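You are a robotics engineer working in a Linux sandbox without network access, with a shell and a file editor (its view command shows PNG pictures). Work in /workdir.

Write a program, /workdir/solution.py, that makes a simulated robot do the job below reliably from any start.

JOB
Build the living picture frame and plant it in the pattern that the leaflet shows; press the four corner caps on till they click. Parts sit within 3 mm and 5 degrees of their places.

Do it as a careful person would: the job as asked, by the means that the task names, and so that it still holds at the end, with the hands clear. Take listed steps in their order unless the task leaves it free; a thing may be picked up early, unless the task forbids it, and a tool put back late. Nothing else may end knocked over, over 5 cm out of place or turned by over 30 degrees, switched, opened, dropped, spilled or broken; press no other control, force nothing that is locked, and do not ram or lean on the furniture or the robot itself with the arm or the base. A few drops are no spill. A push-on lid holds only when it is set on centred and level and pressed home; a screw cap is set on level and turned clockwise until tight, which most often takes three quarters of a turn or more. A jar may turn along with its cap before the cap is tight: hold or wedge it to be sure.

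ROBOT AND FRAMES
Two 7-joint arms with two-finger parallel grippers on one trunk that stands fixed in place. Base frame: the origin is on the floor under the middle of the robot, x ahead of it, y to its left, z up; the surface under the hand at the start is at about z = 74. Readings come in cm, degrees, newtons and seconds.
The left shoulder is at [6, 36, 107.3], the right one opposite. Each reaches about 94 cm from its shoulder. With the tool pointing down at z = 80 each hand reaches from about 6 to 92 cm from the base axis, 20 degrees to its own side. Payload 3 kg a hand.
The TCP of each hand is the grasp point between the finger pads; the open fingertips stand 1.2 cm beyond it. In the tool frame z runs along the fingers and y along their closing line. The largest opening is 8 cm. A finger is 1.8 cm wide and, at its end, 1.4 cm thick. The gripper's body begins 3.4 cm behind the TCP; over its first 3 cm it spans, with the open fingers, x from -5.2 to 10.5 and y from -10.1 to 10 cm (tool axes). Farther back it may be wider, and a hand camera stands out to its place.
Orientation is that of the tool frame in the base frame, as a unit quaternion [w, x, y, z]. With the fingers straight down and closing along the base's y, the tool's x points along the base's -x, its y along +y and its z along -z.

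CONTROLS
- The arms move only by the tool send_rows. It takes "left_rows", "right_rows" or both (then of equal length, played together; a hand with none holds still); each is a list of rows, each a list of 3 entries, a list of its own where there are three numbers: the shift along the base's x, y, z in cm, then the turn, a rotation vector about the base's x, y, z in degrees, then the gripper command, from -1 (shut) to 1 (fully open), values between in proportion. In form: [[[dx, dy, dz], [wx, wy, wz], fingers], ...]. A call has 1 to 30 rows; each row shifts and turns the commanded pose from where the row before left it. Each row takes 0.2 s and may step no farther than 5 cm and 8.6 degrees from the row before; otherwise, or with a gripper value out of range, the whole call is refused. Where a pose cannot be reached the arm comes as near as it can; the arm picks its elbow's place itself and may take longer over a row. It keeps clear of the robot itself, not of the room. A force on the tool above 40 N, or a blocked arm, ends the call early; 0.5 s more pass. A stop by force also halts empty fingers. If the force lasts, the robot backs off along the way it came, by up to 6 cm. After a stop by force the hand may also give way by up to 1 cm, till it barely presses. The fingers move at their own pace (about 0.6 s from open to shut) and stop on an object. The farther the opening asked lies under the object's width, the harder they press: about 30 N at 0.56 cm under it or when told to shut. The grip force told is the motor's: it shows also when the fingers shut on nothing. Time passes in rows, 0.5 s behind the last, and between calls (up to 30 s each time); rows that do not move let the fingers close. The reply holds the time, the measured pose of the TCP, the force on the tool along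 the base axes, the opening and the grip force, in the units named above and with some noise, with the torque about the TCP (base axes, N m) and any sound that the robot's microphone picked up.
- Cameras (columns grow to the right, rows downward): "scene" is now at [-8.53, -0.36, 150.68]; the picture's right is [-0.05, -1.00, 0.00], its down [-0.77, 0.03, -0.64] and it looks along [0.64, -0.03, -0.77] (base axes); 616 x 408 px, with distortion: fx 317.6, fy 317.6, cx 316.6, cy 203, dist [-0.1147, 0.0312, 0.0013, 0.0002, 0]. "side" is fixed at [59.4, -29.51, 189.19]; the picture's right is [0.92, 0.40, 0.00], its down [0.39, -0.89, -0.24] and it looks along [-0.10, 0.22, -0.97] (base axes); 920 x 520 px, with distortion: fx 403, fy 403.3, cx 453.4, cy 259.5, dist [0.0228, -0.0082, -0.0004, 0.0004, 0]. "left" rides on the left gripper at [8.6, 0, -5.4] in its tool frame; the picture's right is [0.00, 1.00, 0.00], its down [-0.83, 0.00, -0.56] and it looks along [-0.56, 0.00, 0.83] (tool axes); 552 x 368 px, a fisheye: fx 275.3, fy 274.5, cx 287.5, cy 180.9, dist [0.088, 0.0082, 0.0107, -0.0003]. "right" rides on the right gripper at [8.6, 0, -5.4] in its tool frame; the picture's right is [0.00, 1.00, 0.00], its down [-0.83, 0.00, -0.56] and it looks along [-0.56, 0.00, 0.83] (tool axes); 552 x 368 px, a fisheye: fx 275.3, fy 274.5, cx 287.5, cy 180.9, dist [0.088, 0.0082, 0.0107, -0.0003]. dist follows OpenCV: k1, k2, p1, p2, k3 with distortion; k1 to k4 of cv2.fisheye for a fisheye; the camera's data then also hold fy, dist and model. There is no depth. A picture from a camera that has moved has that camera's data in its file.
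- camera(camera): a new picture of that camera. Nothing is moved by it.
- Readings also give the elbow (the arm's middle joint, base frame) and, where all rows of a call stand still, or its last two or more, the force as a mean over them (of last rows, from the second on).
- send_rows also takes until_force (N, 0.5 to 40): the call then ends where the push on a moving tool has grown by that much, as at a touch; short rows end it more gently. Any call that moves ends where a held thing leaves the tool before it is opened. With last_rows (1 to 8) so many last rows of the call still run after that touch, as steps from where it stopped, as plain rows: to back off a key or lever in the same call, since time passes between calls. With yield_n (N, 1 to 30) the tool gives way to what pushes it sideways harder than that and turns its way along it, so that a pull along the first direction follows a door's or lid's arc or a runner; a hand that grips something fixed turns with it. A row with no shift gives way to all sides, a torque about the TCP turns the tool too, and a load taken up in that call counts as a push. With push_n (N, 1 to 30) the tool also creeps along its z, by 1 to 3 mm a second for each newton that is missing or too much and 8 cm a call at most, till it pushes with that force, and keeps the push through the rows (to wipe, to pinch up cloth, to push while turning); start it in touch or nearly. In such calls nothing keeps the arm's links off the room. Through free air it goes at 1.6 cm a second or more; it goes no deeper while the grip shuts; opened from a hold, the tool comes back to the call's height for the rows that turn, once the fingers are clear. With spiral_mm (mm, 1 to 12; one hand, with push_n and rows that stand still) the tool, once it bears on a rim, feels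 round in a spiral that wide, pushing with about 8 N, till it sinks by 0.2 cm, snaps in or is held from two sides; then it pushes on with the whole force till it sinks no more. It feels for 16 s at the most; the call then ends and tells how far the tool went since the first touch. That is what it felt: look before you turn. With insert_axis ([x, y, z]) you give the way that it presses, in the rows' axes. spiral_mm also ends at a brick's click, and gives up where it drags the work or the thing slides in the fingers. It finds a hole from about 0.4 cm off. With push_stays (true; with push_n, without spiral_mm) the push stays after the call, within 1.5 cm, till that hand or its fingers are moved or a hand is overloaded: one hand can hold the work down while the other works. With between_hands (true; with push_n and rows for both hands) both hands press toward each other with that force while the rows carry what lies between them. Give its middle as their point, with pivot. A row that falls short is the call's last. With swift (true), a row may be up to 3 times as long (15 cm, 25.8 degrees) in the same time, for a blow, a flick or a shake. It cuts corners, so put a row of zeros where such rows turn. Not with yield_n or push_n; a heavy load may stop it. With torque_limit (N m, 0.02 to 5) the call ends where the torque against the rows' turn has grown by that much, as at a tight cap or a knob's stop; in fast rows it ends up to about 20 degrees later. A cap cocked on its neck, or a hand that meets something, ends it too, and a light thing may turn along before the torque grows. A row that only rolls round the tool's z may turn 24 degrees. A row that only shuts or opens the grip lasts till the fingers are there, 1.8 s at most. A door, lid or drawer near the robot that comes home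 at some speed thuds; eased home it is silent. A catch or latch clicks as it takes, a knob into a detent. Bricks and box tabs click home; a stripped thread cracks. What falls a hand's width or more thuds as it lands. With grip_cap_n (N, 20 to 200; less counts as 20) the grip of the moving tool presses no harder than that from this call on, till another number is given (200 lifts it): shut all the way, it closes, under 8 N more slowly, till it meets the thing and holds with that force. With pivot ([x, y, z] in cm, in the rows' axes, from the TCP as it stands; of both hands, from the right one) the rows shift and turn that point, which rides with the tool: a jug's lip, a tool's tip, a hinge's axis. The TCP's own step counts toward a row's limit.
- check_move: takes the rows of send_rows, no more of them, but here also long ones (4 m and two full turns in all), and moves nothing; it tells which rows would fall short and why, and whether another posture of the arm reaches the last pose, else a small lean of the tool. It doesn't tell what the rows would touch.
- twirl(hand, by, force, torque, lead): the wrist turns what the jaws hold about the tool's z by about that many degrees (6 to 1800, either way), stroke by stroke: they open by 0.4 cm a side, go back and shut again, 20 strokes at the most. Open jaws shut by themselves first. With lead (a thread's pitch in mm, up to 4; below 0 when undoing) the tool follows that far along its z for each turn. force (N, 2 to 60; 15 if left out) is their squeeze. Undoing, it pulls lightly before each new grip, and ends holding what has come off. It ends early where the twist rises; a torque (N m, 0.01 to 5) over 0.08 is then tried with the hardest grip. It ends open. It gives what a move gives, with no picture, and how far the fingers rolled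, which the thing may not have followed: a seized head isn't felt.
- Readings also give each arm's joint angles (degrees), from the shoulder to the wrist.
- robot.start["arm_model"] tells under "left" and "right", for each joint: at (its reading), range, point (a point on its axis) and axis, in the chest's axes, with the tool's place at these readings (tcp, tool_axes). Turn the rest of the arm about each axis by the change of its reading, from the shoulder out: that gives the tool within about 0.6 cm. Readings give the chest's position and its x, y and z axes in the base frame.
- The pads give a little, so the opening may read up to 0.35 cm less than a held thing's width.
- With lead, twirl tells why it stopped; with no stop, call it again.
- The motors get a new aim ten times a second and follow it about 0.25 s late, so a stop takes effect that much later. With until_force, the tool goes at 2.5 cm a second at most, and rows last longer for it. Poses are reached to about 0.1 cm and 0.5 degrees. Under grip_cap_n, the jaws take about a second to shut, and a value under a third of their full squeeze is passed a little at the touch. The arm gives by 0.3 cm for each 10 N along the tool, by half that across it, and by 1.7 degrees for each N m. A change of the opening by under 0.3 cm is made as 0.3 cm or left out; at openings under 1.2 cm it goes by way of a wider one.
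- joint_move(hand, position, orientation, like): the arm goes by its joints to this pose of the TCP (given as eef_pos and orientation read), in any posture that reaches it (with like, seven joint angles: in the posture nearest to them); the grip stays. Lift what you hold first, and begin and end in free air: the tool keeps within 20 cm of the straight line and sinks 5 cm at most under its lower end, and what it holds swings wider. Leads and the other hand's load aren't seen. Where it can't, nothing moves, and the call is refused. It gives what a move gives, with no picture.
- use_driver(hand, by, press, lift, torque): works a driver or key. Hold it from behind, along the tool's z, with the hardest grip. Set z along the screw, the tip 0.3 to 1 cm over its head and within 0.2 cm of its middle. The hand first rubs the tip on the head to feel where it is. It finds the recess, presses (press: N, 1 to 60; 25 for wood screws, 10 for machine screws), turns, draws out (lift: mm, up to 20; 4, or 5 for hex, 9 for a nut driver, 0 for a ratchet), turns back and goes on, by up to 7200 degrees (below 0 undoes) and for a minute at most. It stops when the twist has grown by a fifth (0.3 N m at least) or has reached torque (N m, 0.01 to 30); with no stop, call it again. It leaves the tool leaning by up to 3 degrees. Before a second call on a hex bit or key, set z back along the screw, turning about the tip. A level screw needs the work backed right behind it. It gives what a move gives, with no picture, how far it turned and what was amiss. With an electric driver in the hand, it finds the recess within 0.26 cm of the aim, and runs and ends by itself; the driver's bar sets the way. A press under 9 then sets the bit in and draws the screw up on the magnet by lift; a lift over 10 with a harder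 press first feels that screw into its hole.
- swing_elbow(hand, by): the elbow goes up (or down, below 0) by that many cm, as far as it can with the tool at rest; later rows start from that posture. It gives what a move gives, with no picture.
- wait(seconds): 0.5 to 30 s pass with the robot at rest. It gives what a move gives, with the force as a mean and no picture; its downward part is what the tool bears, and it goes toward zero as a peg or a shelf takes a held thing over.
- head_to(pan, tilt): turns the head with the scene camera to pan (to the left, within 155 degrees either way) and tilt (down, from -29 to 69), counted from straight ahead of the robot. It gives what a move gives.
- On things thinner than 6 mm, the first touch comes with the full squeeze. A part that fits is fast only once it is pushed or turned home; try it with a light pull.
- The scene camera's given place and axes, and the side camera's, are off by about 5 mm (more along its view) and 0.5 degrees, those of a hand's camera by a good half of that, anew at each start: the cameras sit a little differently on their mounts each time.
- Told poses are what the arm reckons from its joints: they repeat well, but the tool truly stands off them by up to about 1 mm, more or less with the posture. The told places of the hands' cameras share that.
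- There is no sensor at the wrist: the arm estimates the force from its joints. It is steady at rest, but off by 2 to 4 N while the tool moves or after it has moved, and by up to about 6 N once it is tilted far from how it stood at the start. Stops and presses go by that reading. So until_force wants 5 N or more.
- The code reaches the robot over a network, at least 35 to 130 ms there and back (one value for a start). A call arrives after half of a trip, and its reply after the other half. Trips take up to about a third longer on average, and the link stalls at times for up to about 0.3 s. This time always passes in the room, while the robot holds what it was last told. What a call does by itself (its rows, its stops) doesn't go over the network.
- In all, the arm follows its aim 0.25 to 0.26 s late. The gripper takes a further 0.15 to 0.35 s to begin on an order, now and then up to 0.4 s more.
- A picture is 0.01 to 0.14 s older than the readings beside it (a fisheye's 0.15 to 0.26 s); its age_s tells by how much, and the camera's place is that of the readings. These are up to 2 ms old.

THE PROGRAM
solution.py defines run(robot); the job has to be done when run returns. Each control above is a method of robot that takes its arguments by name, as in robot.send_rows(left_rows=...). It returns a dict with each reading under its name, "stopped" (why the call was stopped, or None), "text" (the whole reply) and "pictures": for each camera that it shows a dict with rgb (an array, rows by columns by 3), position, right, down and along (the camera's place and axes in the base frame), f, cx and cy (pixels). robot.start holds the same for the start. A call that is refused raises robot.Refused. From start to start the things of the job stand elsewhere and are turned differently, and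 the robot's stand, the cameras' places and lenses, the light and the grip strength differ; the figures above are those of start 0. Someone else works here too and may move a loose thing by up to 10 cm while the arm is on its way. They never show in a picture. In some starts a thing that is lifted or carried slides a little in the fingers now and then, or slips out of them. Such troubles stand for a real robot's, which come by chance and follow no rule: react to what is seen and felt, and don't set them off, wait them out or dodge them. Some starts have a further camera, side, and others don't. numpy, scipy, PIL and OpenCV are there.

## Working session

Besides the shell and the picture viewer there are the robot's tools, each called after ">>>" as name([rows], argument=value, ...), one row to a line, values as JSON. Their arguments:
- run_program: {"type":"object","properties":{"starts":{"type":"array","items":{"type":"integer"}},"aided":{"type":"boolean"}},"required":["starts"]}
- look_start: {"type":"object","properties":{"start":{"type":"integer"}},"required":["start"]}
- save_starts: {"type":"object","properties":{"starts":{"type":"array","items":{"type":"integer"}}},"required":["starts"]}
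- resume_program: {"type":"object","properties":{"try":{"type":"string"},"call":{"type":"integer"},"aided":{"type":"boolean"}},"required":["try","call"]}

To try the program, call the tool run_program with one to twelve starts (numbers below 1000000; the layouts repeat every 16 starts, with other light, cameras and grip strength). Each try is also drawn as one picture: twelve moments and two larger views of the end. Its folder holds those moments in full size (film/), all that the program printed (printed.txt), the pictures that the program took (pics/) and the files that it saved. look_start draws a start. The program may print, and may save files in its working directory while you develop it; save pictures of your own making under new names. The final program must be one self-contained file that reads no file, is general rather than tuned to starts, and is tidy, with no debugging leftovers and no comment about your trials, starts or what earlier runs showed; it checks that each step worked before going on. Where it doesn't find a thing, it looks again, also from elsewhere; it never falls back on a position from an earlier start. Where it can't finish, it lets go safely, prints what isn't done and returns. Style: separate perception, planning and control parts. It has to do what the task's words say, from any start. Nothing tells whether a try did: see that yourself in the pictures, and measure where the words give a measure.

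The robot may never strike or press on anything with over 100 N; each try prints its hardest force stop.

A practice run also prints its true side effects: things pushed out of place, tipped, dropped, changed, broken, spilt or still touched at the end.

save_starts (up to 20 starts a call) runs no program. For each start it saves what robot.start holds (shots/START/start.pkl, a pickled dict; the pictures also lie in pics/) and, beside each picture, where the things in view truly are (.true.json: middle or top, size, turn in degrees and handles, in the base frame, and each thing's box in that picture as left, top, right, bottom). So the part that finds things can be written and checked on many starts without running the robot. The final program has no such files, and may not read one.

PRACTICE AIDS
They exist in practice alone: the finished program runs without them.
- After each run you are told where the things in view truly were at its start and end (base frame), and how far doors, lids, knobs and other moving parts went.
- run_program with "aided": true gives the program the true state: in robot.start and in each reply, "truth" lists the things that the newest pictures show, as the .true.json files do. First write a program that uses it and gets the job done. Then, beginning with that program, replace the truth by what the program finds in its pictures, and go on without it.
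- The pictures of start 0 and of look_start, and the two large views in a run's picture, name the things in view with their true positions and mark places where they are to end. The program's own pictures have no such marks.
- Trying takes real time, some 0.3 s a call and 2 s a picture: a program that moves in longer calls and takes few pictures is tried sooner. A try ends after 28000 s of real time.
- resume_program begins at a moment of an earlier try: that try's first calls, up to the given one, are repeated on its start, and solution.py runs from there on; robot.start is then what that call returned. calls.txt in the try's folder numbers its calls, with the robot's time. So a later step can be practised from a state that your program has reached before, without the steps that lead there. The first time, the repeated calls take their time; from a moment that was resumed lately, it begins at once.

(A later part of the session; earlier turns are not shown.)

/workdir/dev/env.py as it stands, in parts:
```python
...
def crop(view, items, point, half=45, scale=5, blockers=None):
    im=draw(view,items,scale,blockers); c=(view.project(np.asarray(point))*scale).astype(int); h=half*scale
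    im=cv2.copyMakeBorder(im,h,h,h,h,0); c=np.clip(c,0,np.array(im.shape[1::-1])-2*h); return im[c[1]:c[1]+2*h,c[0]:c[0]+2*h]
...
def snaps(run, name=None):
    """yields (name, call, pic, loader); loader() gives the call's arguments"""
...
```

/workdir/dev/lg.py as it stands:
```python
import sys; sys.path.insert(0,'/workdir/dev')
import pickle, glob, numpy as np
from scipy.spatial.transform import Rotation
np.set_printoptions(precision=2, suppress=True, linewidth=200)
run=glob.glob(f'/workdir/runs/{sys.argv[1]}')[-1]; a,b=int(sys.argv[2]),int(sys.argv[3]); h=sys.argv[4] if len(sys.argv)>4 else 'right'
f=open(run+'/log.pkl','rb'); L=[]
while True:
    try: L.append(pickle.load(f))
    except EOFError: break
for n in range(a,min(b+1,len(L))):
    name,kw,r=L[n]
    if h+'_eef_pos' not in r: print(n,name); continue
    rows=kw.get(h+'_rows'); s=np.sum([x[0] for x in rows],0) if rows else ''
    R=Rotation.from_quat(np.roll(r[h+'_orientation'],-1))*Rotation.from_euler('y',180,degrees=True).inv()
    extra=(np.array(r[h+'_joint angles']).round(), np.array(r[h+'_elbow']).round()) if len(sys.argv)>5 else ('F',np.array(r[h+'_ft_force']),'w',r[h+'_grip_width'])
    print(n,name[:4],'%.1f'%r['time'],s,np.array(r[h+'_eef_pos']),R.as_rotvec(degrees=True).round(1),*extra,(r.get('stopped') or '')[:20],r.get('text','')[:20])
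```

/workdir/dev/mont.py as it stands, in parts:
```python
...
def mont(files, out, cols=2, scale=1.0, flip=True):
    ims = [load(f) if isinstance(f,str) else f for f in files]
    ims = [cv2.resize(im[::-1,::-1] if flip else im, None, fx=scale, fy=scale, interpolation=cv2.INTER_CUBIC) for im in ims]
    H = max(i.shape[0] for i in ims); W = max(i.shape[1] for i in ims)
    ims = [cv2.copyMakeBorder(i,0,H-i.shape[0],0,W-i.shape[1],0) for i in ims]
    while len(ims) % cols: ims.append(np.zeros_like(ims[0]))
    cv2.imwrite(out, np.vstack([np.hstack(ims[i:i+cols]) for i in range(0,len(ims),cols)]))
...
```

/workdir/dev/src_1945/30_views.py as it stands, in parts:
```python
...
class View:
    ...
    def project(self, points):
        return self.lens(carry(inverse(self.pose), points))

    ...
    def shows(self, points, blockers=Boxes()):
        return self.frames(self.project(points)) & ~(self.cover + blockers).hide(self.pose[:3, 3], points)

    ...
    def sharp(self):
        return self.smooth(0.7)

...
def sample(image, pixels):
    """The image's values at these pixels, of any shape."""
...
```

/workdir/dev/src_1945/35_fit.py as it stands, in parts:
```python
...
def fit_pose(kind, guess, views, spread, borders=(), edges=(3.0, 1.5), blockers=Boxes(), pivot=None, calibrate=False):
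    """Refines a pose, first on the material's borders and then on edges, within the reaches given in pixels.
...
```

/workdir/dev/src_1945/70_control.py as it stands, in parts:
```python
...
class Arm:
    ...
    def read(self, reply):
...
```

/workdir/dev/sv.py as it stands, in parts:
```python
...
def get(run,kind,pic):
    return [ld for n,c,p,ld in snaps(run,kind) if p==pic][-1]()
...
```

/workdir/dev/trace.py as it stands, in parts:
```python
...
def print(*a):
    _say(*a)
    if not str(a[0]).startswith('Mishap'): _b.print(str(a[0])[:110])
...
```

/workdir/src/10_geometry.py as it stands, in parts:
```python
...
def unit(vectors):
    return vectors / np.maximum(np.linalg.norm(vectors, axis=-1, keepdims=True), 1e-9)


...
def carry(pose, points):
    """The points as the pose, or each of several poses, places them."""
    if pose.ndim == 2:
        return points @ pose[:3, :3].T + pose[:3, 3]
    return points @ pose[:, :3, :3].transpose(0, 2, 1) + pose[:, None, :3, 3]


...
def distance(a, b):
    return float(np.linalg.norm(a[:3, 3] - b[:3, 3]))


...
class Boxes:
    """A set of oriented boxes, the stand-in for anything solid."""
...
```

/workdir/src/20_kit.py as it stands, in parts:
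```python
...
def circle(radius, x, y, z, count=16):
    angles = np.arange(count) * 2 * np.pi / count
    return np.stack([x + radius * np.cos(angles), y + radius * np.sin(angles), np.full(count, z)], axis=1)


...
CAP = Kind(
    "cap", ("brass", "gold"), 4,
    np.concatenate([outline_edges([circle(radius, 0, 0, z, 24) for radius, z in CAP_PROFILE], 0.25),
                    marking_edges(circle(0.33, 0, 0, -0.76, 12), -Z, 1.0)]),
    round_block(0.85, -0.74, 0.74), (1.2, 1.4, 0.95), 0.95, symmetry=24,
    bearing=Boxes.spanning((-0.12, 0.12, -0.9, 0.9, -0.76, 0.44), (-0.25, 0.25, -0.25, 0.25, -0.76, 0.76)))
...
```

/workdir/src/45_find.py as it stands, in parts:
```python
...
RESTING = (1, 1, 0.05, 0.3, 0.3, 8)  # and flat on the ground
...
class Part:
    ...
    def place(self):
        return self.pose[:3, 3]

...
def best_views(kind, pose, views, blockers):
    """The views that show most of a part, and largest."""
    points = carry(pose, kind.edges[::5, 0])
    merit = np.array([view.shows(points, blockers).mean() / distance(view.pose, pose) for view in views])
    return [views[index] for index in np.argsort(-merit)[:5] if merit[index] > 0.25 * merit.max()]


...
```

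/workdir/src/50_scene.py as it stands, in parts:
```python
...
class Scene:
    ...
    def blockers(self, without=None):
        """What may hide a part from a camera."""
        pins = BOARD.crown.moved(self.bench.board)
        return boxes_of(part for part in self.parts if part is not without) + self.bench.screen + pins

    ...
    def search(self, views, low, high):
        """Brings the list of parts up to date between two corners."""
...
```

```bash
cd /workdir; grep -h -E 'PLAN' runs/03[4-9]*/trace.txt runs/04*/trace.txt | grep -E ' c(9|[1-9][0-9])\.[0-9] ' | cut -c1-210 | head -50; echo; for f in runs/03[2-9]*/trace.txt runs/04*/trace.txt; do n=$(grep -c 'short side.*does not sit' $f); m=$(grep -c 'long side.*does not sit' $f); s=$(grep -c 'spiral' $f); echo "$(dirname $f | cut -d/ -f2) $n $m $s"; done | awk '$2+$3>0'
```

```text
[170 p41 273s] PLAN 8.0s long side [53.7, -13.5, 77.0] t93 -> long side at x -6.5, y 0.0 of the board r c10.1 o6.2 k0 g[-7.6, 0.5, 0.0] yaw 57>86 tilt 6>46 l c0.0 o4.2 k0 g[5.8, -0.0, 0.9] yaw -108>-90 tilt 92>
[942 p187 1592s] PLAN 0.7s gold plug [67.2, 2.3, 81.1] t4 -> None r c10.2 o6.7 k0 g[0.0, 1.5, 1.7] yaw -63>135 tilt 36>40
[173 p36 272s] PLAN 1.4s short side [65.4, -47.8, 75.0] t90 -> short side at x 0.0, y -12.3 of the board r c18.1 o6.2 k0 g[4.2, 1.2, 0.0] yaw 9>180 tilt 0>45 l c0.0 o4.2 k0 g[-2.3, 0.0, 0.9] yaw -1>-0 tilt 90>1
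[335 p55 534s] PLAN 1.6s cap [73.1, -32.4, 75.8] t90 -> None r c10.3 o4.0 k0 g[0.0, 0.9, 0.3] yaw 182>90 tilt 20>40
[334 p54 522s] PLAN 6.7s long divider [53.2, -11.9, 80.4] t90 -> long divider at x 0.0, y 0.0 of the board l c11.2 o6.0 k0 g[4.9, 0.6, 0.0] yaw -63>-0 tilt 0>45 r c0.0 o3.0 k0 g[-7.7, 0.0, 0.9] yaw 117>90 tilt 
[173 p36 281s] PLAN 2.0s short side [76.5, -47.4, 75.0] t90 -> short side at x 0.0, y -12.3 of the board r c13.6 o6.2 k0 g[-4.2, 1.3, 0.0] yaw 2>180 tilt 0>45 l c0.0 o4.2 k0 g[3.5, -0.0, 0.9] yaw -179>0 tilt 90
[506 p78 783s] PLAN 2.6s blue plug [60.3, 3.9, 78.4] t48 -> None l c16.7 o5.9 k0 g[-0.6, 0.0, 3.7] yaw -94>-49 tilt 3>3
[592 p96 935s] PLAN 2.6s blue plug [60.2, 3.9, 78.4] t46 -> None r c18.3 o5.9 k0 g[-0.6, 0.0, 3.7] yaw 85>40 tilt 1>1
[303 p52 477s] PLAN 3.9s cap [66.5, -18.7, 75.7] t180 -> None r c9.4 o4.0 k0 g[0.3, 0.6, -1.0] yaw -63>135 tilt 50>30
[370 p64 606s] PLAN 3.9s cap [60.8, -17.3, 75.8] t90 -> None r c9.3 o4.0 k0 g[0.0, 1.0, 0.3] yaw 60>-45 tilt 30>30
[283 p47 448s] PLAN 2.2s cap [49.7, -38.7, 75.6] t180 -> None r c17.6 o4.0 k0 g[0.2, -0.6, -0.9] yaw 24>90 tilt 20>50
[505 p86 794s] PLAN 3.4s blue plug [65.3, 3.3, 78.4] t30 -> None l c13.9 o5.9 k0 g[-0.0, -0.1, 3.6] yaw -94>-3 tilt 16>15
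[469 p76 724s] REPLANT 33.3s ['purple plug at x 2.9, y 8.7 of the board'] purple plug [65.1, 14.1, 77.6] t0 -> None l c13.3 o5.9 k0 g[0.0, -0.0, 3.9] yaw -15>-30 tilt 0>0
[732 p124 1158s] REPLANT 31.8s ['gold plug at x 2.9, y -2.9 of the board'] gold plug [65.0, 2.6, 77.5] t0 -> None l c13.3 o5.9 k0 g[-0.0, 0.0, 3.9] yaw -45>-45 tilt 0>0
[1110 p192 1772s] REPLANT 43.9s ['gold plug at x -2.9, y 2.9 of the board'] gold plug [59.2, 8.3, 77.5] t0 -> None l c13.3 o5.9 k0 g[0.0, 0.0, 3.9] yaw -45>-60 tilt 0>0
[258 p45 423s] PLAN 12.7s cap [90.7, -45.9, 74.8] t0 -> None r c10.2 o4.0 k0 g[0.2, 0.0, 1.7] yaw -4>26 tilt 25>25
[655 p110 1085s] REPLANT 34.9s ['gold plug at x -2.9, y 2.9 of the board'] gold plug [69.7, 3.3, 77.6] t0 -> None l c13.3 o5.9 k0 g[0.0, 0.0, 3.9] yaw -30>-30 tilt 0>0
[561 p91 857s] REPLANT 38.3s ['green plug at x -2.9, y 8.7 of the board'] green plug [49.2, -1.0, 77.6] t0 -> None l c13.4 o5.9 k0 g[0.0, -0.0, 3.9] yaw -45>-60 tilt 0>0
[682 p113 1078s] PLAN 6.4s blue plug [49.1, -12.5, 78.5] t45 -> None r c16.9 o5.0 k0 g[-0.6, -0.1, 3.7] yaw 90>45 tilt 0>0
[305 p52 482s] PLAN 9.8s cap [34.9, -40.7, 74.8] t180 -> None l c17.3 o4.0 k0 g[0.0, 0.7, -1.0] yaw -192>0 tilt 50>30
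[311 p52 506s] PLAN 10.2s cap [34.9, -40.7, 74.8] t180 -> None l c19.3 o4.0 k0 g[0.0, 0.7, -1.0] yaw -192>0 tilt 50>30
[316 p52 522s] PLAN 9.5s cap [34.9, -40.7, 74.8] t180 -> None l c21.3 o4.0 k0 g[0.0, 0.7, -1.0] yaw -192>0 tilt 50>30
[320 p52 536s] PLAN 10.5s cap [34.9, -40.7, 74.8] t180 -> None l c23.3 o4.0 k0 g[0.0, 0.7, -1.0] yaw -192>0 tilt 50>30
[324 p52 550s] PLAN 10.0s cap [34.9, -40.7, 74.8] t180 -> None l c25.3 o4.0 k0 g[0.0, 0.7, -1.0] yaw -192>0 tilt 50>30
[328 p52 564s] PLAN 10.4s cap [34.9, -40.7, 74.8] t180 -> None l c27.3 o4.0 k0 g[0.0, 0.8, -1.0] yaw -192>0 tilt 40>30
[332 p52 579s] PLAN 9.9s cap [34.9, -40.7, 74.8] t180 -> None l c28.7 o4.0 k0 g[0.0, 0.7, -1.0] yaw -192>0 tilt 50>30
[335 p52 593s] PLAN 10.3s cap [34.9, -40.7, 74.8] t180 -> None l c30.6 o4.0 k0 g[0.0, 0.8, -1.0] yaw -192>0 tilt 40>30
[338 p52 606s] PLAN 10.1s cap [34.9, -40.7, 74.8] t180 -> None l c32.1 o4.0 k0 g[0.0, 0.7, -1.0] yaw -192>0 tilt 50>30
[341 p52 620s] PLAN 11.0s cap [34.9, -40.7, 74.8] t180 -> None l c34.0 o4.0 k0 g[0.0, 0.8, -1.0] yaw -192>0 tilt 40>30
[666 p112 1038s] REPLANT 43.4s ['blue plug at x -2.9, y -2.9 of the board'] blue plug [64.2, -7.4, 77.5] t0 -> None r c13.3 o5.9 k0 g[0.0, 0.0, 3.9] yaw 45>30 tilt 0>0
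[732 p125 1179s] REPLANT 38.3s ['blue plug at x -2.9, y -2.9 of the board'] blue plug [64.3, -7.3, 77.5] t0 -> None r c13.3 o5.9 k0 g[0.0, 0.0, 3.9] yaw 45>30 tilt 0>0
[462 p76 765s] REPLANT 33.9s ['purple plug at x 2.9, y 8.7 of the board'] purple plug [55.3, 9.3, 77.5] t0 -> None l c13.3 o5.9 k0 g[-0.0, -0.0, 3.9] yaw -15>-45 tilt 0>0
[559 p96 952s] PLAN 16.2s blue plug [55.2, 3.8, 78.5] t22 -> None l c13.2 o5.9 k0 g[0.1, 0.0, 3.5] yaw -79>-63 tilt 13>10
[578 p101 1006s] PLAN 11.8s blue plug [55.3, 3.7, 78.3] t27 -> None l c14.2 o5.9 k0 g[0.2, -0.1, 3.9] yaw -120>-15 tilt 15>12
[715 p136 1284s] PLAN 3.3s blue plug [55.1, 3.9, 78.7] t54 -> None l c16.8 o5.9 k0 g[0.7, 0.1, 3.6] yaw -90>-135 tilt 0>36
[787 p147 1422s] REPLANT 27.2s ['blue plug at x 2.9, y 2.9 of the board'] blue plug [55.2, 3.6, 77.5] t0 -> None l c13.3 o5.9 k0 g[-0.0, -0.0, 3.9] yaw -45>-60 tilt 0>0
[857 p158 1557s] REPLANT 25.5s ['blue plug at x 2.9, y 2.9 of the board'] blue plug [55.2, 3.6, 77.5] t0 -> None l c13.3 o5.9 k0 g[-0.0, -0.0, 3.9] yaw -45>-60 tilt 0>0
[168 p36 272s] PLAN 4.4s short side [65.4, -47.7, 75.0] t90 -> short side at x 0.0, y -12.3 of the board r c16.2 o6.2 k0 g[1.0, 1.6, 0.0] yaw 9>176 tilt 10>46 l c0.0 o4.2 k0 g[-3.9, 0.0, 1.0] yaw -11>-0 tilt 90
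[290 p52 473s] PLAN 0.5s cap [93.7, -40.7, 75.7] t0 -> cap at x -6.4, y 12.2 of the board r c12.0 o4.0 k0 g[-0.1, -0.1, 1.1] yaw 166>135 tilt 40>40
[403 p73 681s] PLAN 2.4s cap [72.9, -32.3, 75.8] t90 -> None r c10.0 o4.0 k0 g[0.0, 0.9, 0.3] yaw 181>90 tilt 20>40
[724 p124 1186s] REPLANT 29.5s ['gold plug at x 2.9, y -2.9 of the board'] gold plug [70.0, -2.2, 77.6] t0 -> None r c13.3 o5.9 k0 g[-0.0, 0.0, 3.9] yaw 45>30 tilt 0>0
[825 p147 1384s] PLAN 2.8s gold plug [63.7, -2.2, 79.7] t61 -> None r c15.6 o5.9 k0 g[-0.2, 0.3, 3.3] yaw -0>30 tilt 0>0
[888 p158 1500s] REPLANT 30.8s ['gold plug at x 2.9, y -2.9 of the board'] gold plug [70.0, -2.1, 77.6] t0 -> None r c13.3 o5.9 k0 g[-0.0, -0.0, 3.9] yaw 45>30 tilt 0>0
[250 p45 412s] PLAN 11.9s cap [90.7, -45.9, 74.8] t0 -> None r c10.2 o4.0 k0 g[0.2, -0.0, 1.8] yaw -12>33 tilt 25>25
[660 p112 1086s] REPLANT 4.1s ['gold plug at x -2.9, y 2.9 of the board'] gold plug [69.7, 3.1, 77.6] t0 -> None l c13.3 o5.9 k0 g[0.0, 0.0, 3.9] yaw -30>-30 tilt 0>0
[886 p154 1461s] PLAN 2.5s green plug [70.9, 17.1, 77.0] t84 -> None l c14.4 o5.2 k0 g[2.1, 2.2, -0.0] yaw -57>-130 tilt 35>55
[922 p160 1523s] PLAN 1.7s green plug [60.3, 1.6, 77.1] t85 -> None r c9.0 o6.7 k0 g[-0.0, -1.3, 0.2] yaw 143>135 tilt 5>50
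[553 p91 841s] REPLANT 5.0s ['green plug at x -2.9, y 8.7 of the board'] green plug [49.1, -1.1, 77.5] t0 -> None l c13.5 o5.9 k0 g[0.0, -0.0, 3.9] yaw -45>-60 tilt 0>0
[698 p118 1074s] PLAN 5.5s blue plug [49.2, -12.6, 78.5] t42 -> None r c16.7 o5.0 k0 g[-0.6, -0.0, 3.7] yaw 90>60 tilt 0>42
[755 p128 1179s] REPLANT 7.3s ['blue plug at x -2.9, y -2.9 of the board'] blue plug [49.0, -12.6, 77.5] t0 -> None r c13.3 o5.9 k0 g[0.0, 0.0, 3.9] yaw 45>45 tilt 0>0

032_start56 1 0 2
033_start70 1 0 1
034_start76 0 1 1
037_start95 1 0 0
041_start166 1 0 5
042_start174 1 0 3
042_start177 4 0 12
```

```bash
cd /workdir; cat dev/tr.sh dev/mont.py; awk -F'[][ ]' '$2>=585 && $2<=620' runs/042_start174/trace.txt | cut -c1-200; ls runs/042_start174/pics | sed -n 1,6p; python3 dev/lg.py 042_start174 588 604 right
```

```text
#!/bin/bash
# usage: tr.sh run from_call to_call [width]
awk -v a=$2 -v b=$3 '{n=substr($1,2)+0; if(n>=a&&n<=b) print}' /workdir/runs/$1/trace.txt | sed -e 's/of the board//; s/the commanded pose.*//; s/  */ /g; s/-0\. /0 /g; s/0\. /0 /g; s/ p\([0-9]*\) [0-9]*s\]/ p\1]/' | cut -c1-${4:-150}
import sys, pickle, cv2, numpy as np
def load(f):
    if f.endswith('.pkl'):
        d = pickle.load(open(f,'rb')); p = list(d['pictures'].values())[0]; return p['rgb'][:,:,::-1].copy()
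    return cv2.imread(f)
def mont(files, out, cols=2, scale=1.0, flip=True):
    ims = [load(f) if isinstance(f,str) else f for f in files]
    ims = [cv2.resize(im[::-1,::-1] if flip else im, None, fx=scale, fy=scale, interpolation=cv2.INTER_CUBIC) for im in ims]
    H = max(i.shape[0] for i in ims); W = max(i.shape[1] for i in ims)
    ims = [cv2.copyMakeBorder(i,0,H-i.shape[0],0,W-i.shape[1],0) for i in ims]
    while len(ims) % cols: ims.append(np.zeros_like(ims[0]))
    cv2.imwrite(out, np.vstack([np.hstack(ims[i:i+cols]) for i in range(0,len(ims),cols)]))
if __name__ == '__main__':
    mont(sys.argv[5:], sys.argv[1], int(sys.argv[2]), float(sys.argv[3]), sys.argv[4]=='f')
[585 p106 990s] search 1.9s dropped [] new ['cap [70.9, -22.6, 75.8] t90'] missing [] MB 279
[585 p106 990s] PLAN 2.6s cap [70.9, -22.6, 75.8] t90 -> None r c8.0 o4.0 k0 g[0.0, 0.9, 0.3] yaw 35>-90 tilt 20>40
[589 p107 1000s]   track True [-0.01  0.01  0.24  0.01 -0.11 -0.  ] sup 0.95
[594 p107 1008s]   hold 1.68
[599 p108 1017s]   held [-0.08  0.01 -0.05 -0.18 10.3  -0.11] sup 0.97
[617 p112 1045s] search 1.8s dropped [] new ['cap [59.0, -21.4, 75.7] t180'] missing [] MB 279
[617 p112 1045s] PLAN 5.1s cap [59.0, -21.4, 75.7] t180 -> None r c1.2 o4.0 k0 g[-0.1, 0.3, -0.8] yaw 9>39 tilt 0>0
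[620 p113 1056s]   track True [ 0.01 -0.   -0.01 -0.    0.    0.42] sup 0.95
000_left.json
000_left.png
000_right.json
000_right.png
000_scene.json
000_scene.png
588 wait 1000.3  [ 68.79 -24.06  82.68] [  6.1 -19.3  35.1] F [ 1.5 -1.3  0.3] w 3.96  
589 camera
590 send 1001.4 [ 0.06  0.02 -0.68] [ 68.92 -24.04  81.98] [  6.1 -19.3  35.1] F [1. 0. 0.] w 3.96  
591 send 1004.4 [ 1.35  1.01 -4.77] [ 70.17 -22.98  77.2 ] [  6.  -19.3  34.7] F [ 0.5 -0.8 -1.5] w 3.96  
592 send 1005.7 [ 0.27  0.07 -0.56] [ 70.42 -22.94  76.7 ] [  6.4 -19.5  34.6] F [ 1.2 -1.4 -1.9] w 3.96  
593 send 1007.1 [0. 0. 0.] [ 70.42 -22.94  76.68] [  6.4 -19.5  34.6] F [ 1.3 -1.3 -1.7] w 1.68  
594 wait 1008.3  [ 70.42 -22.94  76.68] [  6.4 -19.5  34.6] F [ 1.3 -1.3 -1.9] w 1.68  
595 send 1009.9 [0.  0.  1.8] [ 70.43 -22.93  78.47] [  6.4 -19.5  34.6] F [ 1.2 -1.6 -2.3] w 1.68  
596 send 1011.7 [0.   0.   7.44] [ 70.42 -22.96  85.81] [  6.4 -19.5  34.6] F [ 0.2 -1.3 -1.4] w 1.68  
597 send 1016.2 [-11.46   1.78   0.1 ] [ 58.99 -21.12  86.08] [ 30.9  31.1 -85.9] F [-0.3 -1.1 -1.3] w 1.68  
598 wait 1017.4  [ 59.   -21.11  86.08] [ 30.9  31.  -85.7] F [-0.5 -0.9 -1.5] w 1.68  
599 camera
600 send 1019.5 [-0.06  0.03 -6.83] [ 58.97 -21.1   79.2 ] [ 23.2  23.4 -87.5] F [ 1.1 -1.4 -0.3] w 1.68  
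601 send 1022.4 [-0.03  0.02 -2.85] [ 58.97 -21.07  76.83] [ 23.   23.6 -87.9] F [ 0.1  0.5 -0.1] w 1.68 stopped in row 12 (r 
602 send 1023.2 [0.  0.  0.3] [ 58.96 -21.04  77.06] [ 22.9  23.8 -87.9] F [ 0.6  0.  -1. ] w 1.68  
603 send 1024.7 [0. 0. 0.] [ 58.96 -21.07  77.1 ] [ 22.6  23.4 -87.9] F [ 1.1 -1.1 -1.3] w 2.58  
604 send 1026.5 [0.  0.  6.5] [ 58.97 -21.05  83.58] [ 22.6  23.4 -87.9] F [-0.3  1.  -0.9] w 2.58  
```

```bash
cd /workdir; ls runs/042_start174/pics | grep -E '^(10[5-9]|11[0-3])_.*png'; cat dev/sv.py | head -40
```

```text
109_right.png
112_right.png
"""sv.py run:kind:pic ... -> /tmp/a.png, the snapshot's prior pose drawn"""
from env import *
def get(run,kind,pic):
    return [ld for n,c,p,ld in snaps(run,kind) if p==pic][-1]()
if __name__=='__main__':
  ims=[]
  for a in sys.argv[1:]:
    run,kind,pic=a.split(':'); run=run if '_' in run else '020_start'+run; A=get(run,kind,int(pic)); sc=A[0]
    if kind=='board_in':
        views,board=A[1:3]; un=A[3] if len(A)>3 else Boxes(); bl=boxes_of(p for p in sc.parts if p in sc.loose or not p.kind.is_slat).grown(.25)+un
        im=draw(views[0],[(sc.assembly,board)],2,bl)
    elif kind in('track','track_held'): im=draw(A[2],[(A[1].kind,A[1].pose)],2,sc.blockers(A[1]) if kind=='track' else Boxes())
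    elif kind=='examine': im=draw(A[3][-1],[(A[1].kind,A[4]@A[1].pose)],2,sc.blockers(A[2]).grown(-.05))
    else: im=draw(A[2],[(p.kind,p.pose) for p in sc.parts],2)
    im=cv2.resize(im,None,fx=.7,fy=.7,interpolation=cv2.INTER_AREA); cv2.putText(im,a,(5,20),0,.6,(255,255,255),2); ims.append(im)
  ims+=[ims[0]*0]*(len(ims)%2)
  cv2.imwrite('/tmp/a.png',np.vstack([np.hstack(ims[i:i+2]) for i in range(0,len(ims),2)]))
```

```bash
cd /workdir; ls runs/042_start174/pics | grep png | tr '\n' ' '; sed -n 1,60p dev/env.py
```

```text
000_left.png 000_right.png 000_scene.png 000_side.png 005_left.png 008_left.png 012_left.png 016_left.png 026_left.png 029_left.png 033_left.png 036_left.png 040_left.png 044_left.png 050_right.png 054_right.png 057_right.png 061_right.png 070_right.png 073_right.png 078_right.png 082_right.png 085_right.png 089_right.png 092_right.png 096_right.png 1003_right.png 1013_right.png 1016_right.png 1021_right.png 1024_right.png 1027_right.png 1038_right.png 1047_right.png 1050_right.png 1053_right.png 1056_right.png 1059_right.png 1069_right.png 1078_right.png 1081_right.png 1085_right.png 1089_right.png 1093_right.png 109_right.png 1103_right.png 1112_right.png 1116_right.png 1119_right.png 1122_right.png 1125_right.png 112_right.png 1136_right.png 1146_right.png 1149_right.png 1152_right.png 1156_right.png 1159_right.png 1169_right.png 1179_scene.png 120_right.png 129_right.png 133_right.png 144_right.png 149_right.png 156_right.png 165_right.png 169_right.png 181_right.png 184_right.png 192_right.png 201_right.png 205_right.png 216_right.png 219_left.png 233_left.png 236_left.png 244_left.png 249_left.png 258_left.png 262_left.png 265_left.png 272_right.png 276_right.png 279_right.png 284_right.png 293_right.png 296_right.png 299_right.png 302_right.png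 311_right.png 314_right.png 318_right.png 321_right.png 324_right.png 335_right.png 352_right.png 362_right.png 378_right.png 388_right.png 405_right.png 417_right.png 427_right.png 430_right.png 433_right.png 436_right.png 440_right.png 450_right.png 459_right.png 462_right.png 466_right.png 469_right.png 472_right.png 482_right.png 493_right.png 496_right.png 500_right.png 503_right.png 506_right.png 517_right.png 526_right.png 529_right.png 532_right.png 536_right.png 540_right.png 550_right.png 559_right.png 562_right.png 565_right.png 569_right.png 573_right.png 583_right.png 592_right.png 595_right.png 598_right.png 601_right.png 605_right.png 616_right.png 625_right.png 628_right.png 632_right.png 635_right.png 640_right.png 650_right.png 659_right.png 662_right.png 665_right.png 668_right.png 672_right.png 683_right.png 692_right.png 695_right.png 699_right.png 702_right.png 705_right.png 716_right.png 726_right.png 729_right.png 732_right.png 735_right.png 738_right.png 749_right.png 758_right.png 761_right.png 765_right.png 768_right.png 771_right.png 781_right.png 791_right.png 794_right.png 797_right.png 800_right.png 803_right.png 815_right.png 818_right.png 822_right.png 826_right.png 830_right.png 840_right.png 849_right.png 852_right.png 855_right.png 858_right.png 861_right.png 872_right.png 883_right.png 886_right.png 889_right.png 892_right.png 895_right.png 906_right.png 915_right.png 918_right.png 922_right.png 925_right.png 928_right.png 938_right.png 947_right.png 950_right.png 954_right.png 957_right.png 960_right.png 971_right.png 980_right.png 983_right.png 986_right.png 989_right.png 993_right.png import os
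os.environ['OMP_NUM_THREADS']='1'; os.environ['OPENBLAS_NUM_THREADS']='1'
import sys, glob, pickle, json, time
sys.path.insert(0,'/workdir/dev')
for _f in sorted(glob.glob('/workdir/src/*.py')): exec(compile(open(_f).read(), _f, 'exec'), globals())
from mont import mont
np.set_printoptions(precision=2, suppress=True, linewidth=190)
def load_view(f, eyes):
    d = pickle.load(open(f,'rb')); h,p = list(d['pictures'].items())[0]
    if h=='scene': return View(p, eyes.setdefault(h,Eye()))
    return View(p, eyes.setdefault(h,Eye()), d['last'][h+'_eef_pos'], d['last'][h+'_grip_width'])
def truth(s): return json.load(open(f'/workdir/shots/{s%16}/pics/000_scene.true.json'))['things']
def true_board(s):
    c=[t for t in truth(s) if t['name']=='long divider'][0]['centre']; return shift(c[0]+15.5,c[1],76.1)
def draw(view, items, scale=2, blockers=None, gamma=0.75):
    im = cv2.resize((255*(view.rgb[:,:,::-1]/255.)**gamma).astype(np.uint8),None,fx=scale,fy=scale,interpolation=cv2.INTER_CUBIC)
    for kind,pose in items:
        t = Trace(kind,pose,view,blockers or Boxes())
        for p,o in zip(t.pixels,t.outline): cv2.circle(im,tuple(np.round((p+.5)*scale-.5).astype(int).tolist()),1,(255,0,255) if o else (255,255,0),-1)
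    return im
def six(p): return np.r_[p[:3,3], rotation_vector(p)]
STARTS=[17,18,19,20,21,25,27,30,31]
def kind_of(name):
    return LONG_SIDE if name=='long frame side' else SHORT_SIDE if name=='short frame side' else LONG_DIVIDER if name=='long divider' else SHORT_DIVIDER if name=='short divider' else PLUG if 'plug' in name else None
def true_parts(s):
    out=[]
    for t in truth(s):
        k=kind_of(t['name'])
        if k is None: continue
        p=shift(t['centre'])@turn(Z,t['yaw'])
        if k is PLUG: p=p@shift(0,0,1.5-t['size'][2]/2)
        out.append((k,p,t['name'],t['tilt']))
    return out
def calibrated(s):
    cal=pickle.load(open('/workdir/dev/cal.pkl','rb')); eyes={'left':Eye(),'right':Eye()}
    eyes['left'].correction=cal[s,'L'][1]; eyes['right'].correction=cal[s,'R'][1]
    eyes['left'].mat_colour=cal[s,'L'][2]; eyes['right'].mat_colour=cal[s,'R'][2]
    return eyes, cal[s,'R'][0]
PAL=dict(mat=(0,90,0),table=(230,230,230),grey=(130,130,130),red=(0,0,255),pale=(0,170,255),soil=(0,0,0),brass=(255,255,0),gold=(0,255,255),green=(100,255,100),blue=(255,80,0),purple=(255,0,200))
def classmap(v): return np.uint8(np.clip(sum(v.material(m)[...,None]*PAL[m] for m in MATERIALS),0,255))
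def DEBUG(*a): pass
def perr(kind,a,b):
    d=inverse(a)@b; ang=min(np.linalg.norm(rotation_vector(d@t)) for t in kind.twins); return np.r_[b[:3,3]-a[:3,3],ang]
def png_view(f, eye, opening):
    d=json.load(open(f[:-3]+'json')); d['rgb']=cv2.imread(f)[:,:,::-1]; v=View(d,eye)
    return View(d,eye,(v.told@inverse(CAMERA_MOUNT))[:3,3],opening)
def crop(view, items, point, half=45, scale=5, blockers=None):
    im=draw(view,items,scale,blockers); c=(view.project(np.asarray(point))*scale).astype(int); h=half*scale
    im=cv2.copyMakeBorder(im,h,h,h,h,0); c=np.clip(c,0,np.array(im.shape[1::-1])-2*h); return im[c[1]:c[1]+2*h,c[0]:c[0]+2*h]
def read_log(run):
    run=run if '/' in run else glob.glob(f'/workdir/runs/{run}*')[-1]
    out=[]; f=open(run+'/log.pkl','rb')
    while True:
        try: out.append(pickle.load(f))
        except EOFError: break
    fs=sorted(glob.glob(run+'/pics/*.png'),key=lambda f:int(os.path.basename(f).split('_')[0])); fs=[f for f in fs if not os.path.basename(f).startswith('000_')]
    for n,(name,kw,r) in enumerate(out):
        for c,p in (r.get('pictures') or {}).items():
            p['file']=run+f'/pics/000_{c}.png' if n==0 else fs.pop(0) if fs else None
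    return out
```

```bash
cd /workdir/dev; cat > v1.py <<'EOF'
"""v1.py run kind:pic ... -> crops round the part, raw and with the prior pose"""
from env import *
from sv import get
run=sys.argv[1]; ims=[]
for a in sys.argv[2:]:
    kind,pic=a.split(':'); A=get(run,kind,int(pic)); part,view=A[1],A[2]
    half=int(max(30,min(110,275*1.6*part.kind.half[0]/distance(view.pose,part.pose))))
    sc=max(2,int(180/half))
    ims+=[cv2.resize(crop(view,it,part.place,half,sc),(330,330)) for it in ([],[(part.kind,part.pose)])]
    cv2.putText(ims[-2],a,(5,20),0,.6,(255,255,255),2)
mont(ims,'/tmp/a.png',4,1,False)
EOF
python3 v1.py 042_start174 track:101 track_held:102 track:107 track_held:108 track:113 track_held:114
```

```text
(no output)
```

View /tmp/a.png

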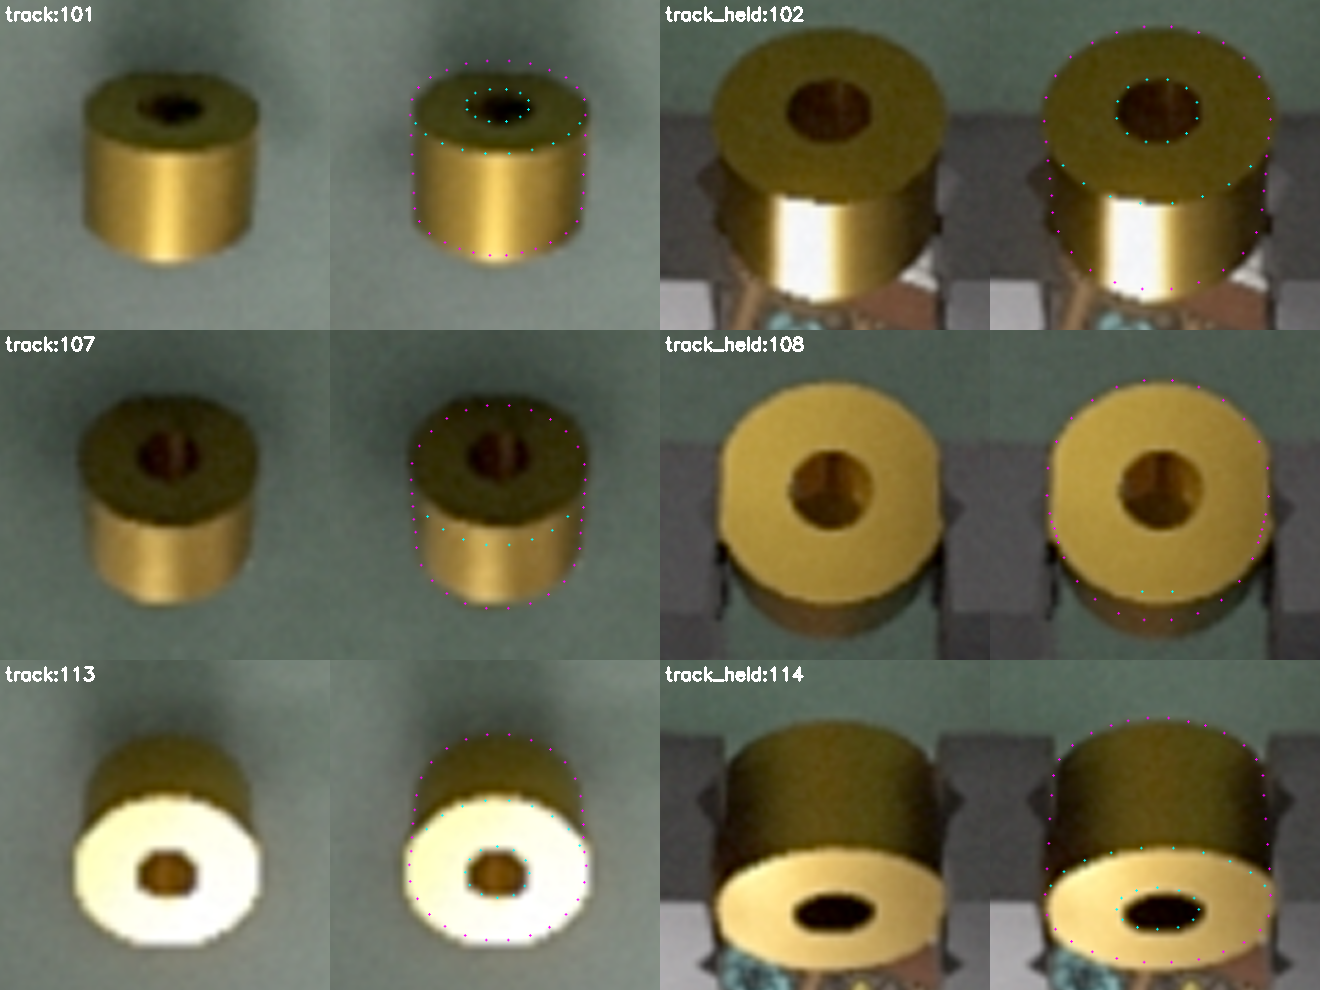

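```bash
cd /workdir/dev; sed -n 60,100p env.py; cat > v2.py <<'EOF'
from env import *
def dark(pose, view, z):
    """z=-1: foot, +1: top; None if not facing"""
    n=pose[:3,2]*z; c=carry(pose,np.array([0,0,0.72*z])); f=unit(view.pose[:3,3]-c)@n
    if f<0.35 or not view.shows(c[None])[0]: return None
    g=np.log(view.sharp.mean(2)+8)
    inner=sample(g,view.project(carry(pose,circle(0.15,0,0,0.72*z,8)))); ring=sample(g,view.project(carry(pose,circle(0.58,0,0,0.72*z,12))))
    return round(float(np.percentile(ring,25)-np.mean(inner)),2), round(float(f),2), int(distance(view.pose,pose))
runs=[os.path.basename(os.path.dirname(f)) for f in sorted(glob.glob('/workdir/runs/0[34]*/trace.txt')) if any('PLAN' in l and ' cap [' in l and ('] t90' in l or '] t180' in l) for l in open(f))]
print(runs)
for run in runs:
    try: S=list(snaps(run,'track'))
    except Exception as e: print(run,e); continue
    for n,c,p,ld in S:
        try: A=ld()
        except Exception as e: print(run,'x'); break
        part,view=A[1],A[2]
        if part.kind is CAP and (part.tilt>45 or run.endswith('4')) and not (run=='042_start174' and p>125):
            pose=fit_pose(CAP,part.pose,[view],RESTING,(),(4,3,2))
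            print(run,p,'t%.0f'%part.tilt,'foot',dark(pose,view,-1),'top',dark(pose,view,1))
EOF
timeout 550 python3 v2.py
```

```text
    return out

import io
def snaps(run, name=None):
    """yields (name, call, pic, loader); loader() gives the call's arguments"""
    run='/workdir/runs/'+run; f=open(run+'/snaps.pkl','rb')
    fs=sorted(glob.glob(run+'/pics/*.png'),key=lambda f:int(os.path.basename(f).split('_')[0])); fs=[x for x in fs if not os.path.basename(x).startswith('000_')]
    class U(pickle.Unpickler):
        def persistent_load(s,p):
            if p[0]=='class': return globals()[p[1]]
            if p[0]=='kind': return {k.name:k for k in KINDS+(BOARD,)}[p[1]]
            e=Eye(); e.correction=np.array(p[3]); e.mat_colour=np.array(p[4]); x=fs[p[1]-1]
            d=json.load(open(x[:-3]+'json')); d['rgb']=cv2.imread(x)[:,:,::-1]; v=View(d,e,*p[2]); v.pic=p[1]; v.file=x; return v
    while True:
        try: n,c,p,b=pickle.load(f)
        except EOFError: return
        if name is None or n==name: yield n,c,p,(lambda b=b: U(io.BytesIO(b)).load())
['032_start41', '033_start68', '033_start72', '034_start78', '036_start84', '036_start86', '037_start91', '037_start94', '039_start162', '039_start98', '040_start98', '042_start174', '042_start176']
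032_start41 63 t90 foot None top None
032_start41 68 t90 foot None top None
032_start41 73 t147 foot None top None
032_start41 79 t180 foot (1.4, 0.99, 16) top None
032_start41 85 t180 foot (1.26, 0.99, 16) top None
032_start41 91 t180 foot (1.34, 0.99, 16) top None
032_start41 96 t180 foot (1.29, 0.95, 16) top None
032_start41 101 t90 foot None top (-0.41, 0.87, 16)
033_start68 61 t180 foot (-0.31, 0.7, 16) top None
033_start72 59 t90 foot None top (-0.42, 0.87, 15)
033_start72 64 t90 foot None top None
034_start78 50 t90 foot (0.57, 0.51, 15) top None
034_start78 56 t90 foot None top (-0.08, 0.79, 15)
036_start84 42 t0 foot None top (-0.15, 0.71, 14)
036_start84 44 t0 foot None top (-0.14, 0.82, 14)
036_start84 49 t0 foot None top (-0.07, 0.82, 14)
036_start84 51 t0 foot None top (-0.06, 0.81, 14)
036_start84 53 t180 foot (1.19, 0.95, 15) top None
036_start84 59 t90 foot None top None
036_start84 65 t90 foot None top (-0.42, 0.87, 14)
036_start84 71 t0 foot None top (-0.24, 0.83, 14)
036_start86 48 t180 foot (-0.22, 0.56, 15) top None
037_start94 44 t0 foot None top (-0.03, 0.56, 15)
037_start94 49 t0 foot None top (-0.34, 0.56, 15)
037_start94 51 t0 foot None top (-0.42, 0.8, 15)
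037_start94 53 t0 foot None top (0.02, 1.0, 15)
037_start94 59 t0 foot None top (-0.19, 0.81, 15)
037_start94 68 t90 foot (0.39, 0.53, 15) top None
037_start94 74 t90 foot None top (-0.21, 0.8, 15)
037_start94 80 t0 foot None top (-0.28, 0.81, 15)
039_start162 49 t180 foot (-0.78, 0.96, 16) top None
039_start98 48 t180 foot (-0.04, 0.84, 15) top None
040_start98 x
042_start174 59 t0 foot None top (-0.23, 0.56, 15)
042_start174 61 t0 foot None top (-0.46, 0.8, 15)
042_start174 63 t0 foot None top (-0.46, 0.68, 15)
042_start174 65 t90 foot (0.35, 0.53, 15) top None
042_start174 71 t90 foot (0.48, 0.54, 15) top None
042_start174 77 t90 foot (0.63, 0.54, 15) top None
042_start174 83 t90 foot (0.61, 0.54, 15) top None
042_start174 89 t90 foot (0.42, 0.54, 15) top None
042_start174 95 t90 foot (0.56, 0.54, 15) top None
042_start174 101 t90 foot (0.85, 0.54, 15) top None
042_start174 107 t90 foot None top (0.24, 0.8, 15)
042_start174 113 t180 foot (1.56, 0.8, 15) top None
042_start174 119 t180 foot (1.84, 0.8, 15) top None
042_start174 125 t180 foot (1.45, 0.79, 15) top None
042_start176 48 t180 foot (-0.1, 0.96, 16) top None
```

```bash
cd /workdir/dev; cat > v3.py <<'EOF'
from env import *
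def dark(pose, view, z, blockers=Boxes()):
    n=pose[:3,2]*z; c=carry(pose,np.array([0,0,0.72*z])); f=unit(view.pose[:3,3]-c)@n
    if f<0.35 or not view.shows(c[None],blockers)[0]: return None
    g=np.log(view.sharp.mean(2)+8)
    inner=sample(g,view.project(carry(pose,circle(0.15,0,0,0.72*z,8)))); ring=sample(g,view.project(carry(pose,circle(0.58,0,0,0.72*z,12))))
    return float(np.percentile(ring,25)-np.mean(inner))
runs=[os.path.basename(os.path.dirname(f)) for f in sorted(glob.glob('/workdir/runs/03[2-9]*/trace.txt')+glob.glob('/workdir/runs/04[12]*/trace.txt'))]
close=[];far=[]
for run in runs:
    try:
        views=[]
        for n,c,p,ld in snaps(run):
            if n=='search' and len(views)<2: views.append(ld)
            if n=='plan' and len(views)==2:
                sc=ld()[0]; V=views[0]()[1]; views+=[0]
                for part in sc.parts:
                    if part.kind is CAP:
                        bl=sc.blockers(part); vs=best_views(CAP,part.pose,V,bl)
                        e=[[round(d,2) for v in vs if (d:=dark(part.pose,v,z,bl)) is not None] for z in (-1,1)]
                        if part.tilt>20 or not e[1] or np.mean(e[1])>0: print(run,'far',part.place.round(0),'t%.0f'%part.tilt,e)
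                        else: far.append(np.mean(e[1]))
            if n=='track' and 38<p<90:
                A=ld(); part,view=A[1],A[2]
                if part.kind is CAP and part.tilt<20:
                    pose=fit_pose(CAP,part.pose,[view],RESTING,(),(4,3,2)); d=dark(pose,view,1)
                    if d is not None:
                        close.append(d)
                        if d>0.0: print(run,p,'close %.2f'%d)
    except Exception as e: print(run,repr(e)[:80])
print(len(close),np.percentile(close,[0,50,90,99,100]),len(far),np.percentile(far,[0,50,90,99,100]))
EOF
timeout 575 python3 v3.py
```

```text
032_start32 46 close 0.03
032_start41 far [ 52. -46.  75.] t90 [[], []]
032_start41 far [ 90. -46.  75.] t90 [[-0.16, 0.01], []]
032_start56 56 close 0.08
032_start59 46 close 0.05
033_start64 52 close 0.01
033_start66 far [ 42. -38.  76.] t0 [[], [0.02, 0.07, -0.03, 0.0]]
033_start66 58 close 0.12
033_start70 far [ 62. -41.  75.] t0 [[], [-0.07, -0.02, 0.04, 0.06]]
033_start70 far [ 50. -39.  76.] t0 [[], [-0.03, 0.02, 0.05]]
033_start70 89 close 0.05
034_start71 far [ 58. -56.  75.] t0 [[], [-0.1, 0.02, 0.08, 0.05]]
034_start71 44 close 0.01
034_start71 48 close 0.03
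034_start74 44 close 0.01
034_start77 48 close 0.12
034_start78 far [ 51. -45.  75.] t90 [[0.46, 0.44], []]
034_start80 42 close 0.04
034_start80 46 close 0.02
036_start82 far [ 43. -38.  76.] t0 [[], [-0.04, 0.03, 0.02, 0.04]]
036_start82 42 close 0.12
036_start82 49 close 0.02
036_start82 53 close 0.05
036_start83 48 close 0.01
036_start83 50 close 0.04
036_start86 far [ 62. -41.  75.] t0 [[], [-0.07, -0.01, 0.09, 0.01]]
036_start86 far [ 50. -39.  76.] t180 [[0.01, 0.0, -0.02], []]
036_start86 42 close 0.05
036_start86 49 close 0.04
036_start87 51 close 0.02
037_start85 48 close 0.06
037_start89 far [ 52. -46.  75.] t90 [[], []]
037_start91 far [ 35. -41.  75.] t180 [[-0.1, 0.0, -0.02, -0.0], []]
037_start91 51 close 0.08
037_start93 48 close 0.12
037_start94 far [ 51. -45.  75.] t90 [[], []]
037_start94 53 close 0.02
037_start95 57 close 0.05
038_start89 far [ 52. -46.  75.] t90 [[], []]
038_start89 46 close 0.10
038_start90 44 close 0.01
038_start91 46 close 0.09
038_start95 42 close 0.02
038_start95 46 close 0.03
038_start96 46 close 0.05
039_start159 44 close 0.04
039_start159 51 close 0.03
039_start160 46 close 0.02
039_start162 far [ 43. -38.  76.] t0 [[], [0.02, 0.04, -0.0, 0.04]]
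039_start162 42 close 0.12
039_start98 far [ 43. -38.  76.] t180 [[-0.03, 0.09, 0.01, -0.02], []]
039_start98 42 close 0.10
039_start99 48 close 0.07
039_start99 50 close 0.04
041_start165 far [ 81. -23.  76.] t0 [[], [0.02, 0.06, -0.07, 0.07, -0.07]]
041_start165 49 close 0.02
041_start166 far [ 50. -39.  76.] t0 [[], [-0.01, 0.04, 0.01]]
041_start167 44 close 0.02
041_start167 48 close 0.02
041_start168 48 close 0.01
041_start169 far [ 52. -45.  75.] t90 [[], []]
041_start171 46 close 0.06
042_start173 48 close 0.11
042_start174 far [ 51. -46.  75.] t90 [[0.31, 0.19], []]
042_start175 42 close 0.03
042_start175 46 close 0.05
042_start176 far [ 61. -49.  76.] t180 [[-0.35, -0.13], []]
042_start176 44 close 0.03
042_start178 far [ 43. -38.  76.] t0 [[], [0.05, 0.07, 0.0, -0.12]]
042_start178 42 close 0.05
042_start179 48 close 0.03
042_start179 50 close 0.04
278 [-1.04 -0.2   0.03  0.12  0.12] 250 [-0.56 -0.18 -0.03 -0.01 -0.  ]
```

```bash
cd /workdir/dev; cat > v4.py <<'EOF'
import glob,re,os
n=0
for f in sorted(glob.glob('/workdir/runs/03[2-9]*/trace.txt')+glob.glob('/workdir/runs/04[12]*/trace.txt')):
    L=open(f).read().splitlines(); run=f.split('/')[-2]
    idx=[i for i,l in enumerate(L) if 'PLAN' in l]
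    longs=[]
    for a,b in zip(idx,idx[1:]+[len(L)]):
        if '-> long side' in L[a]:
            ex=[re.search(r'\[\s*(-?[\d.]+)\s+(-?[\d.]+)',l[l.index('examine'):]).group(1) for l in L[a:b] if 'examine True' in l]; longs+=ex[:1]
        if '-> short side' in L[a] and 'PRESS' not in L[a]:
            n+=1
            seg=L[a:b]; rises=[re.sub(r' +',' ',l[l.index('rise'):l.index(' F ')]) for l in seg if '  rise' in l]
            if any('spiral' in l for l in seg) or any('Mishap' in l for l in seg):
                out=[]
                for l in seg:
                    if '  rise' in l: out.append(re.sub(r' +',' ',l[l.index('rise')+5:l.index(' F ')]))
                    if '  held' in l and out: out.append('tip'+re.findall(r'-?[\d.]+',l[l.index('held'):])[4])
                    if '  spiral' in l: out.append('SP'+('ok' if 'sank' in l else '--')+(re.search(r'touch: (\[.*?\])',l).group(1) if 'touch:' in l else ''))
                    if 'examine' in l: out.append(l.split('examine')[1].split()[0]); break
                print(run,longs,re.search(r'g\[(-?[\d.]+)',L[a][-60:]).group(1),' | '.join(out))
print(n)
EOF
python3 v4.py
```

```text
032_start56 ['-0.03', '0.02'] 0.0 2.36 [-0. 0.] | tip0.08 | 2.02 [0.07 0.06] | tip-0.07 | SP--[0.12, -0.39, -0.02] | False
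032_start56 ['-0.03', '0.02'] -0.7 2.38 [-0.02 0.01] | tip0.01 | 2.02 [ 0.02 -0.11] | tip0.13 | SP--[0.03, 0.08, -0.02] | True
033_start64 ['-0.05', '-0.02'] -0.0 True
033_start65 ['-0.02', '-0.03'] 0.7 True
033_start66 ['0.07', '-0.01'] 1.6 True
033_start70 ['0.02', '-0.01'] 2.3 True
033_start70 ['0.02', '-0.01'] 1.8 2.34 [0.03 0.03] | tip-0.09 | 2.04 [ 0.04 -0.1 ] | tip-0.21 | SPok[-0.09, 0.01, -0.63] | False
033_start72 ['-0.', '-0.01'] 0.7 True
037_start95 ['0.06', '0.03'] -1.4 2.34 [-0. 0.06] | tip-0.49 | -0.06 [ 0.02 -0.12] | False
041_start166 ['0.02', '0.03'] -0.7 2.40 [-0.02 0.01] | tip-0.34 | 1.96 [-0.02 -0.04] | tip-0.31 | SPok[-0.78, 0.29, -1.93] | False
042_start174 ['-0.04', '-0.02'] 4.2 2.44 [-0.02 -0. ] | tip0.02 | 1.11 [ 0.08 -0.1 ] | tip-0.6 | SP--[-0.39, 0.37, -0.4] | False
042_start177 ['-0.05', '-0.01'] -0.7 2.38 [-0.02 -0. ] | tip-0.08 | 2.00 [0.08 0.06] | tip-0.44 | SPok[-0.02, -0.03, -0.5] | False
042_start177 ['-0.05', '-0.01'] 0.0 2.37 [0.03 0.06] | tip-0.07 | 2.08 [0.02 0.11] | tip-1.17 | SP--[0.22, 0.35, -0.5] | False
042_start177 ['-0.05', '-0.01'] -0.7 True
042_start177 ['-0.05', '-0.01'] -3.5 2.83 [0.01 0.01] | tip-0.32 | SP--[0.29, 0.22, -0.07] | 0.06 [0.21 0.18] | True
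042_start177 ['-0.05', '-0.01'] -0.0 3.06 [ 0. -0.05] | tip-0.22 | SPok[-0.04, 0.23, -1.45] | 1.61 [-0.02 0.14] | tip-3.89 | False
042_start177 ['-0.05', '-0.01'] 0.0 2.92 [-0.05 -0.03] | tip-0.06 | SPok[-0.06, -0.04, -1.24] | 1.66 [-0.15 -0.13] | tip2.72 | False
141
```

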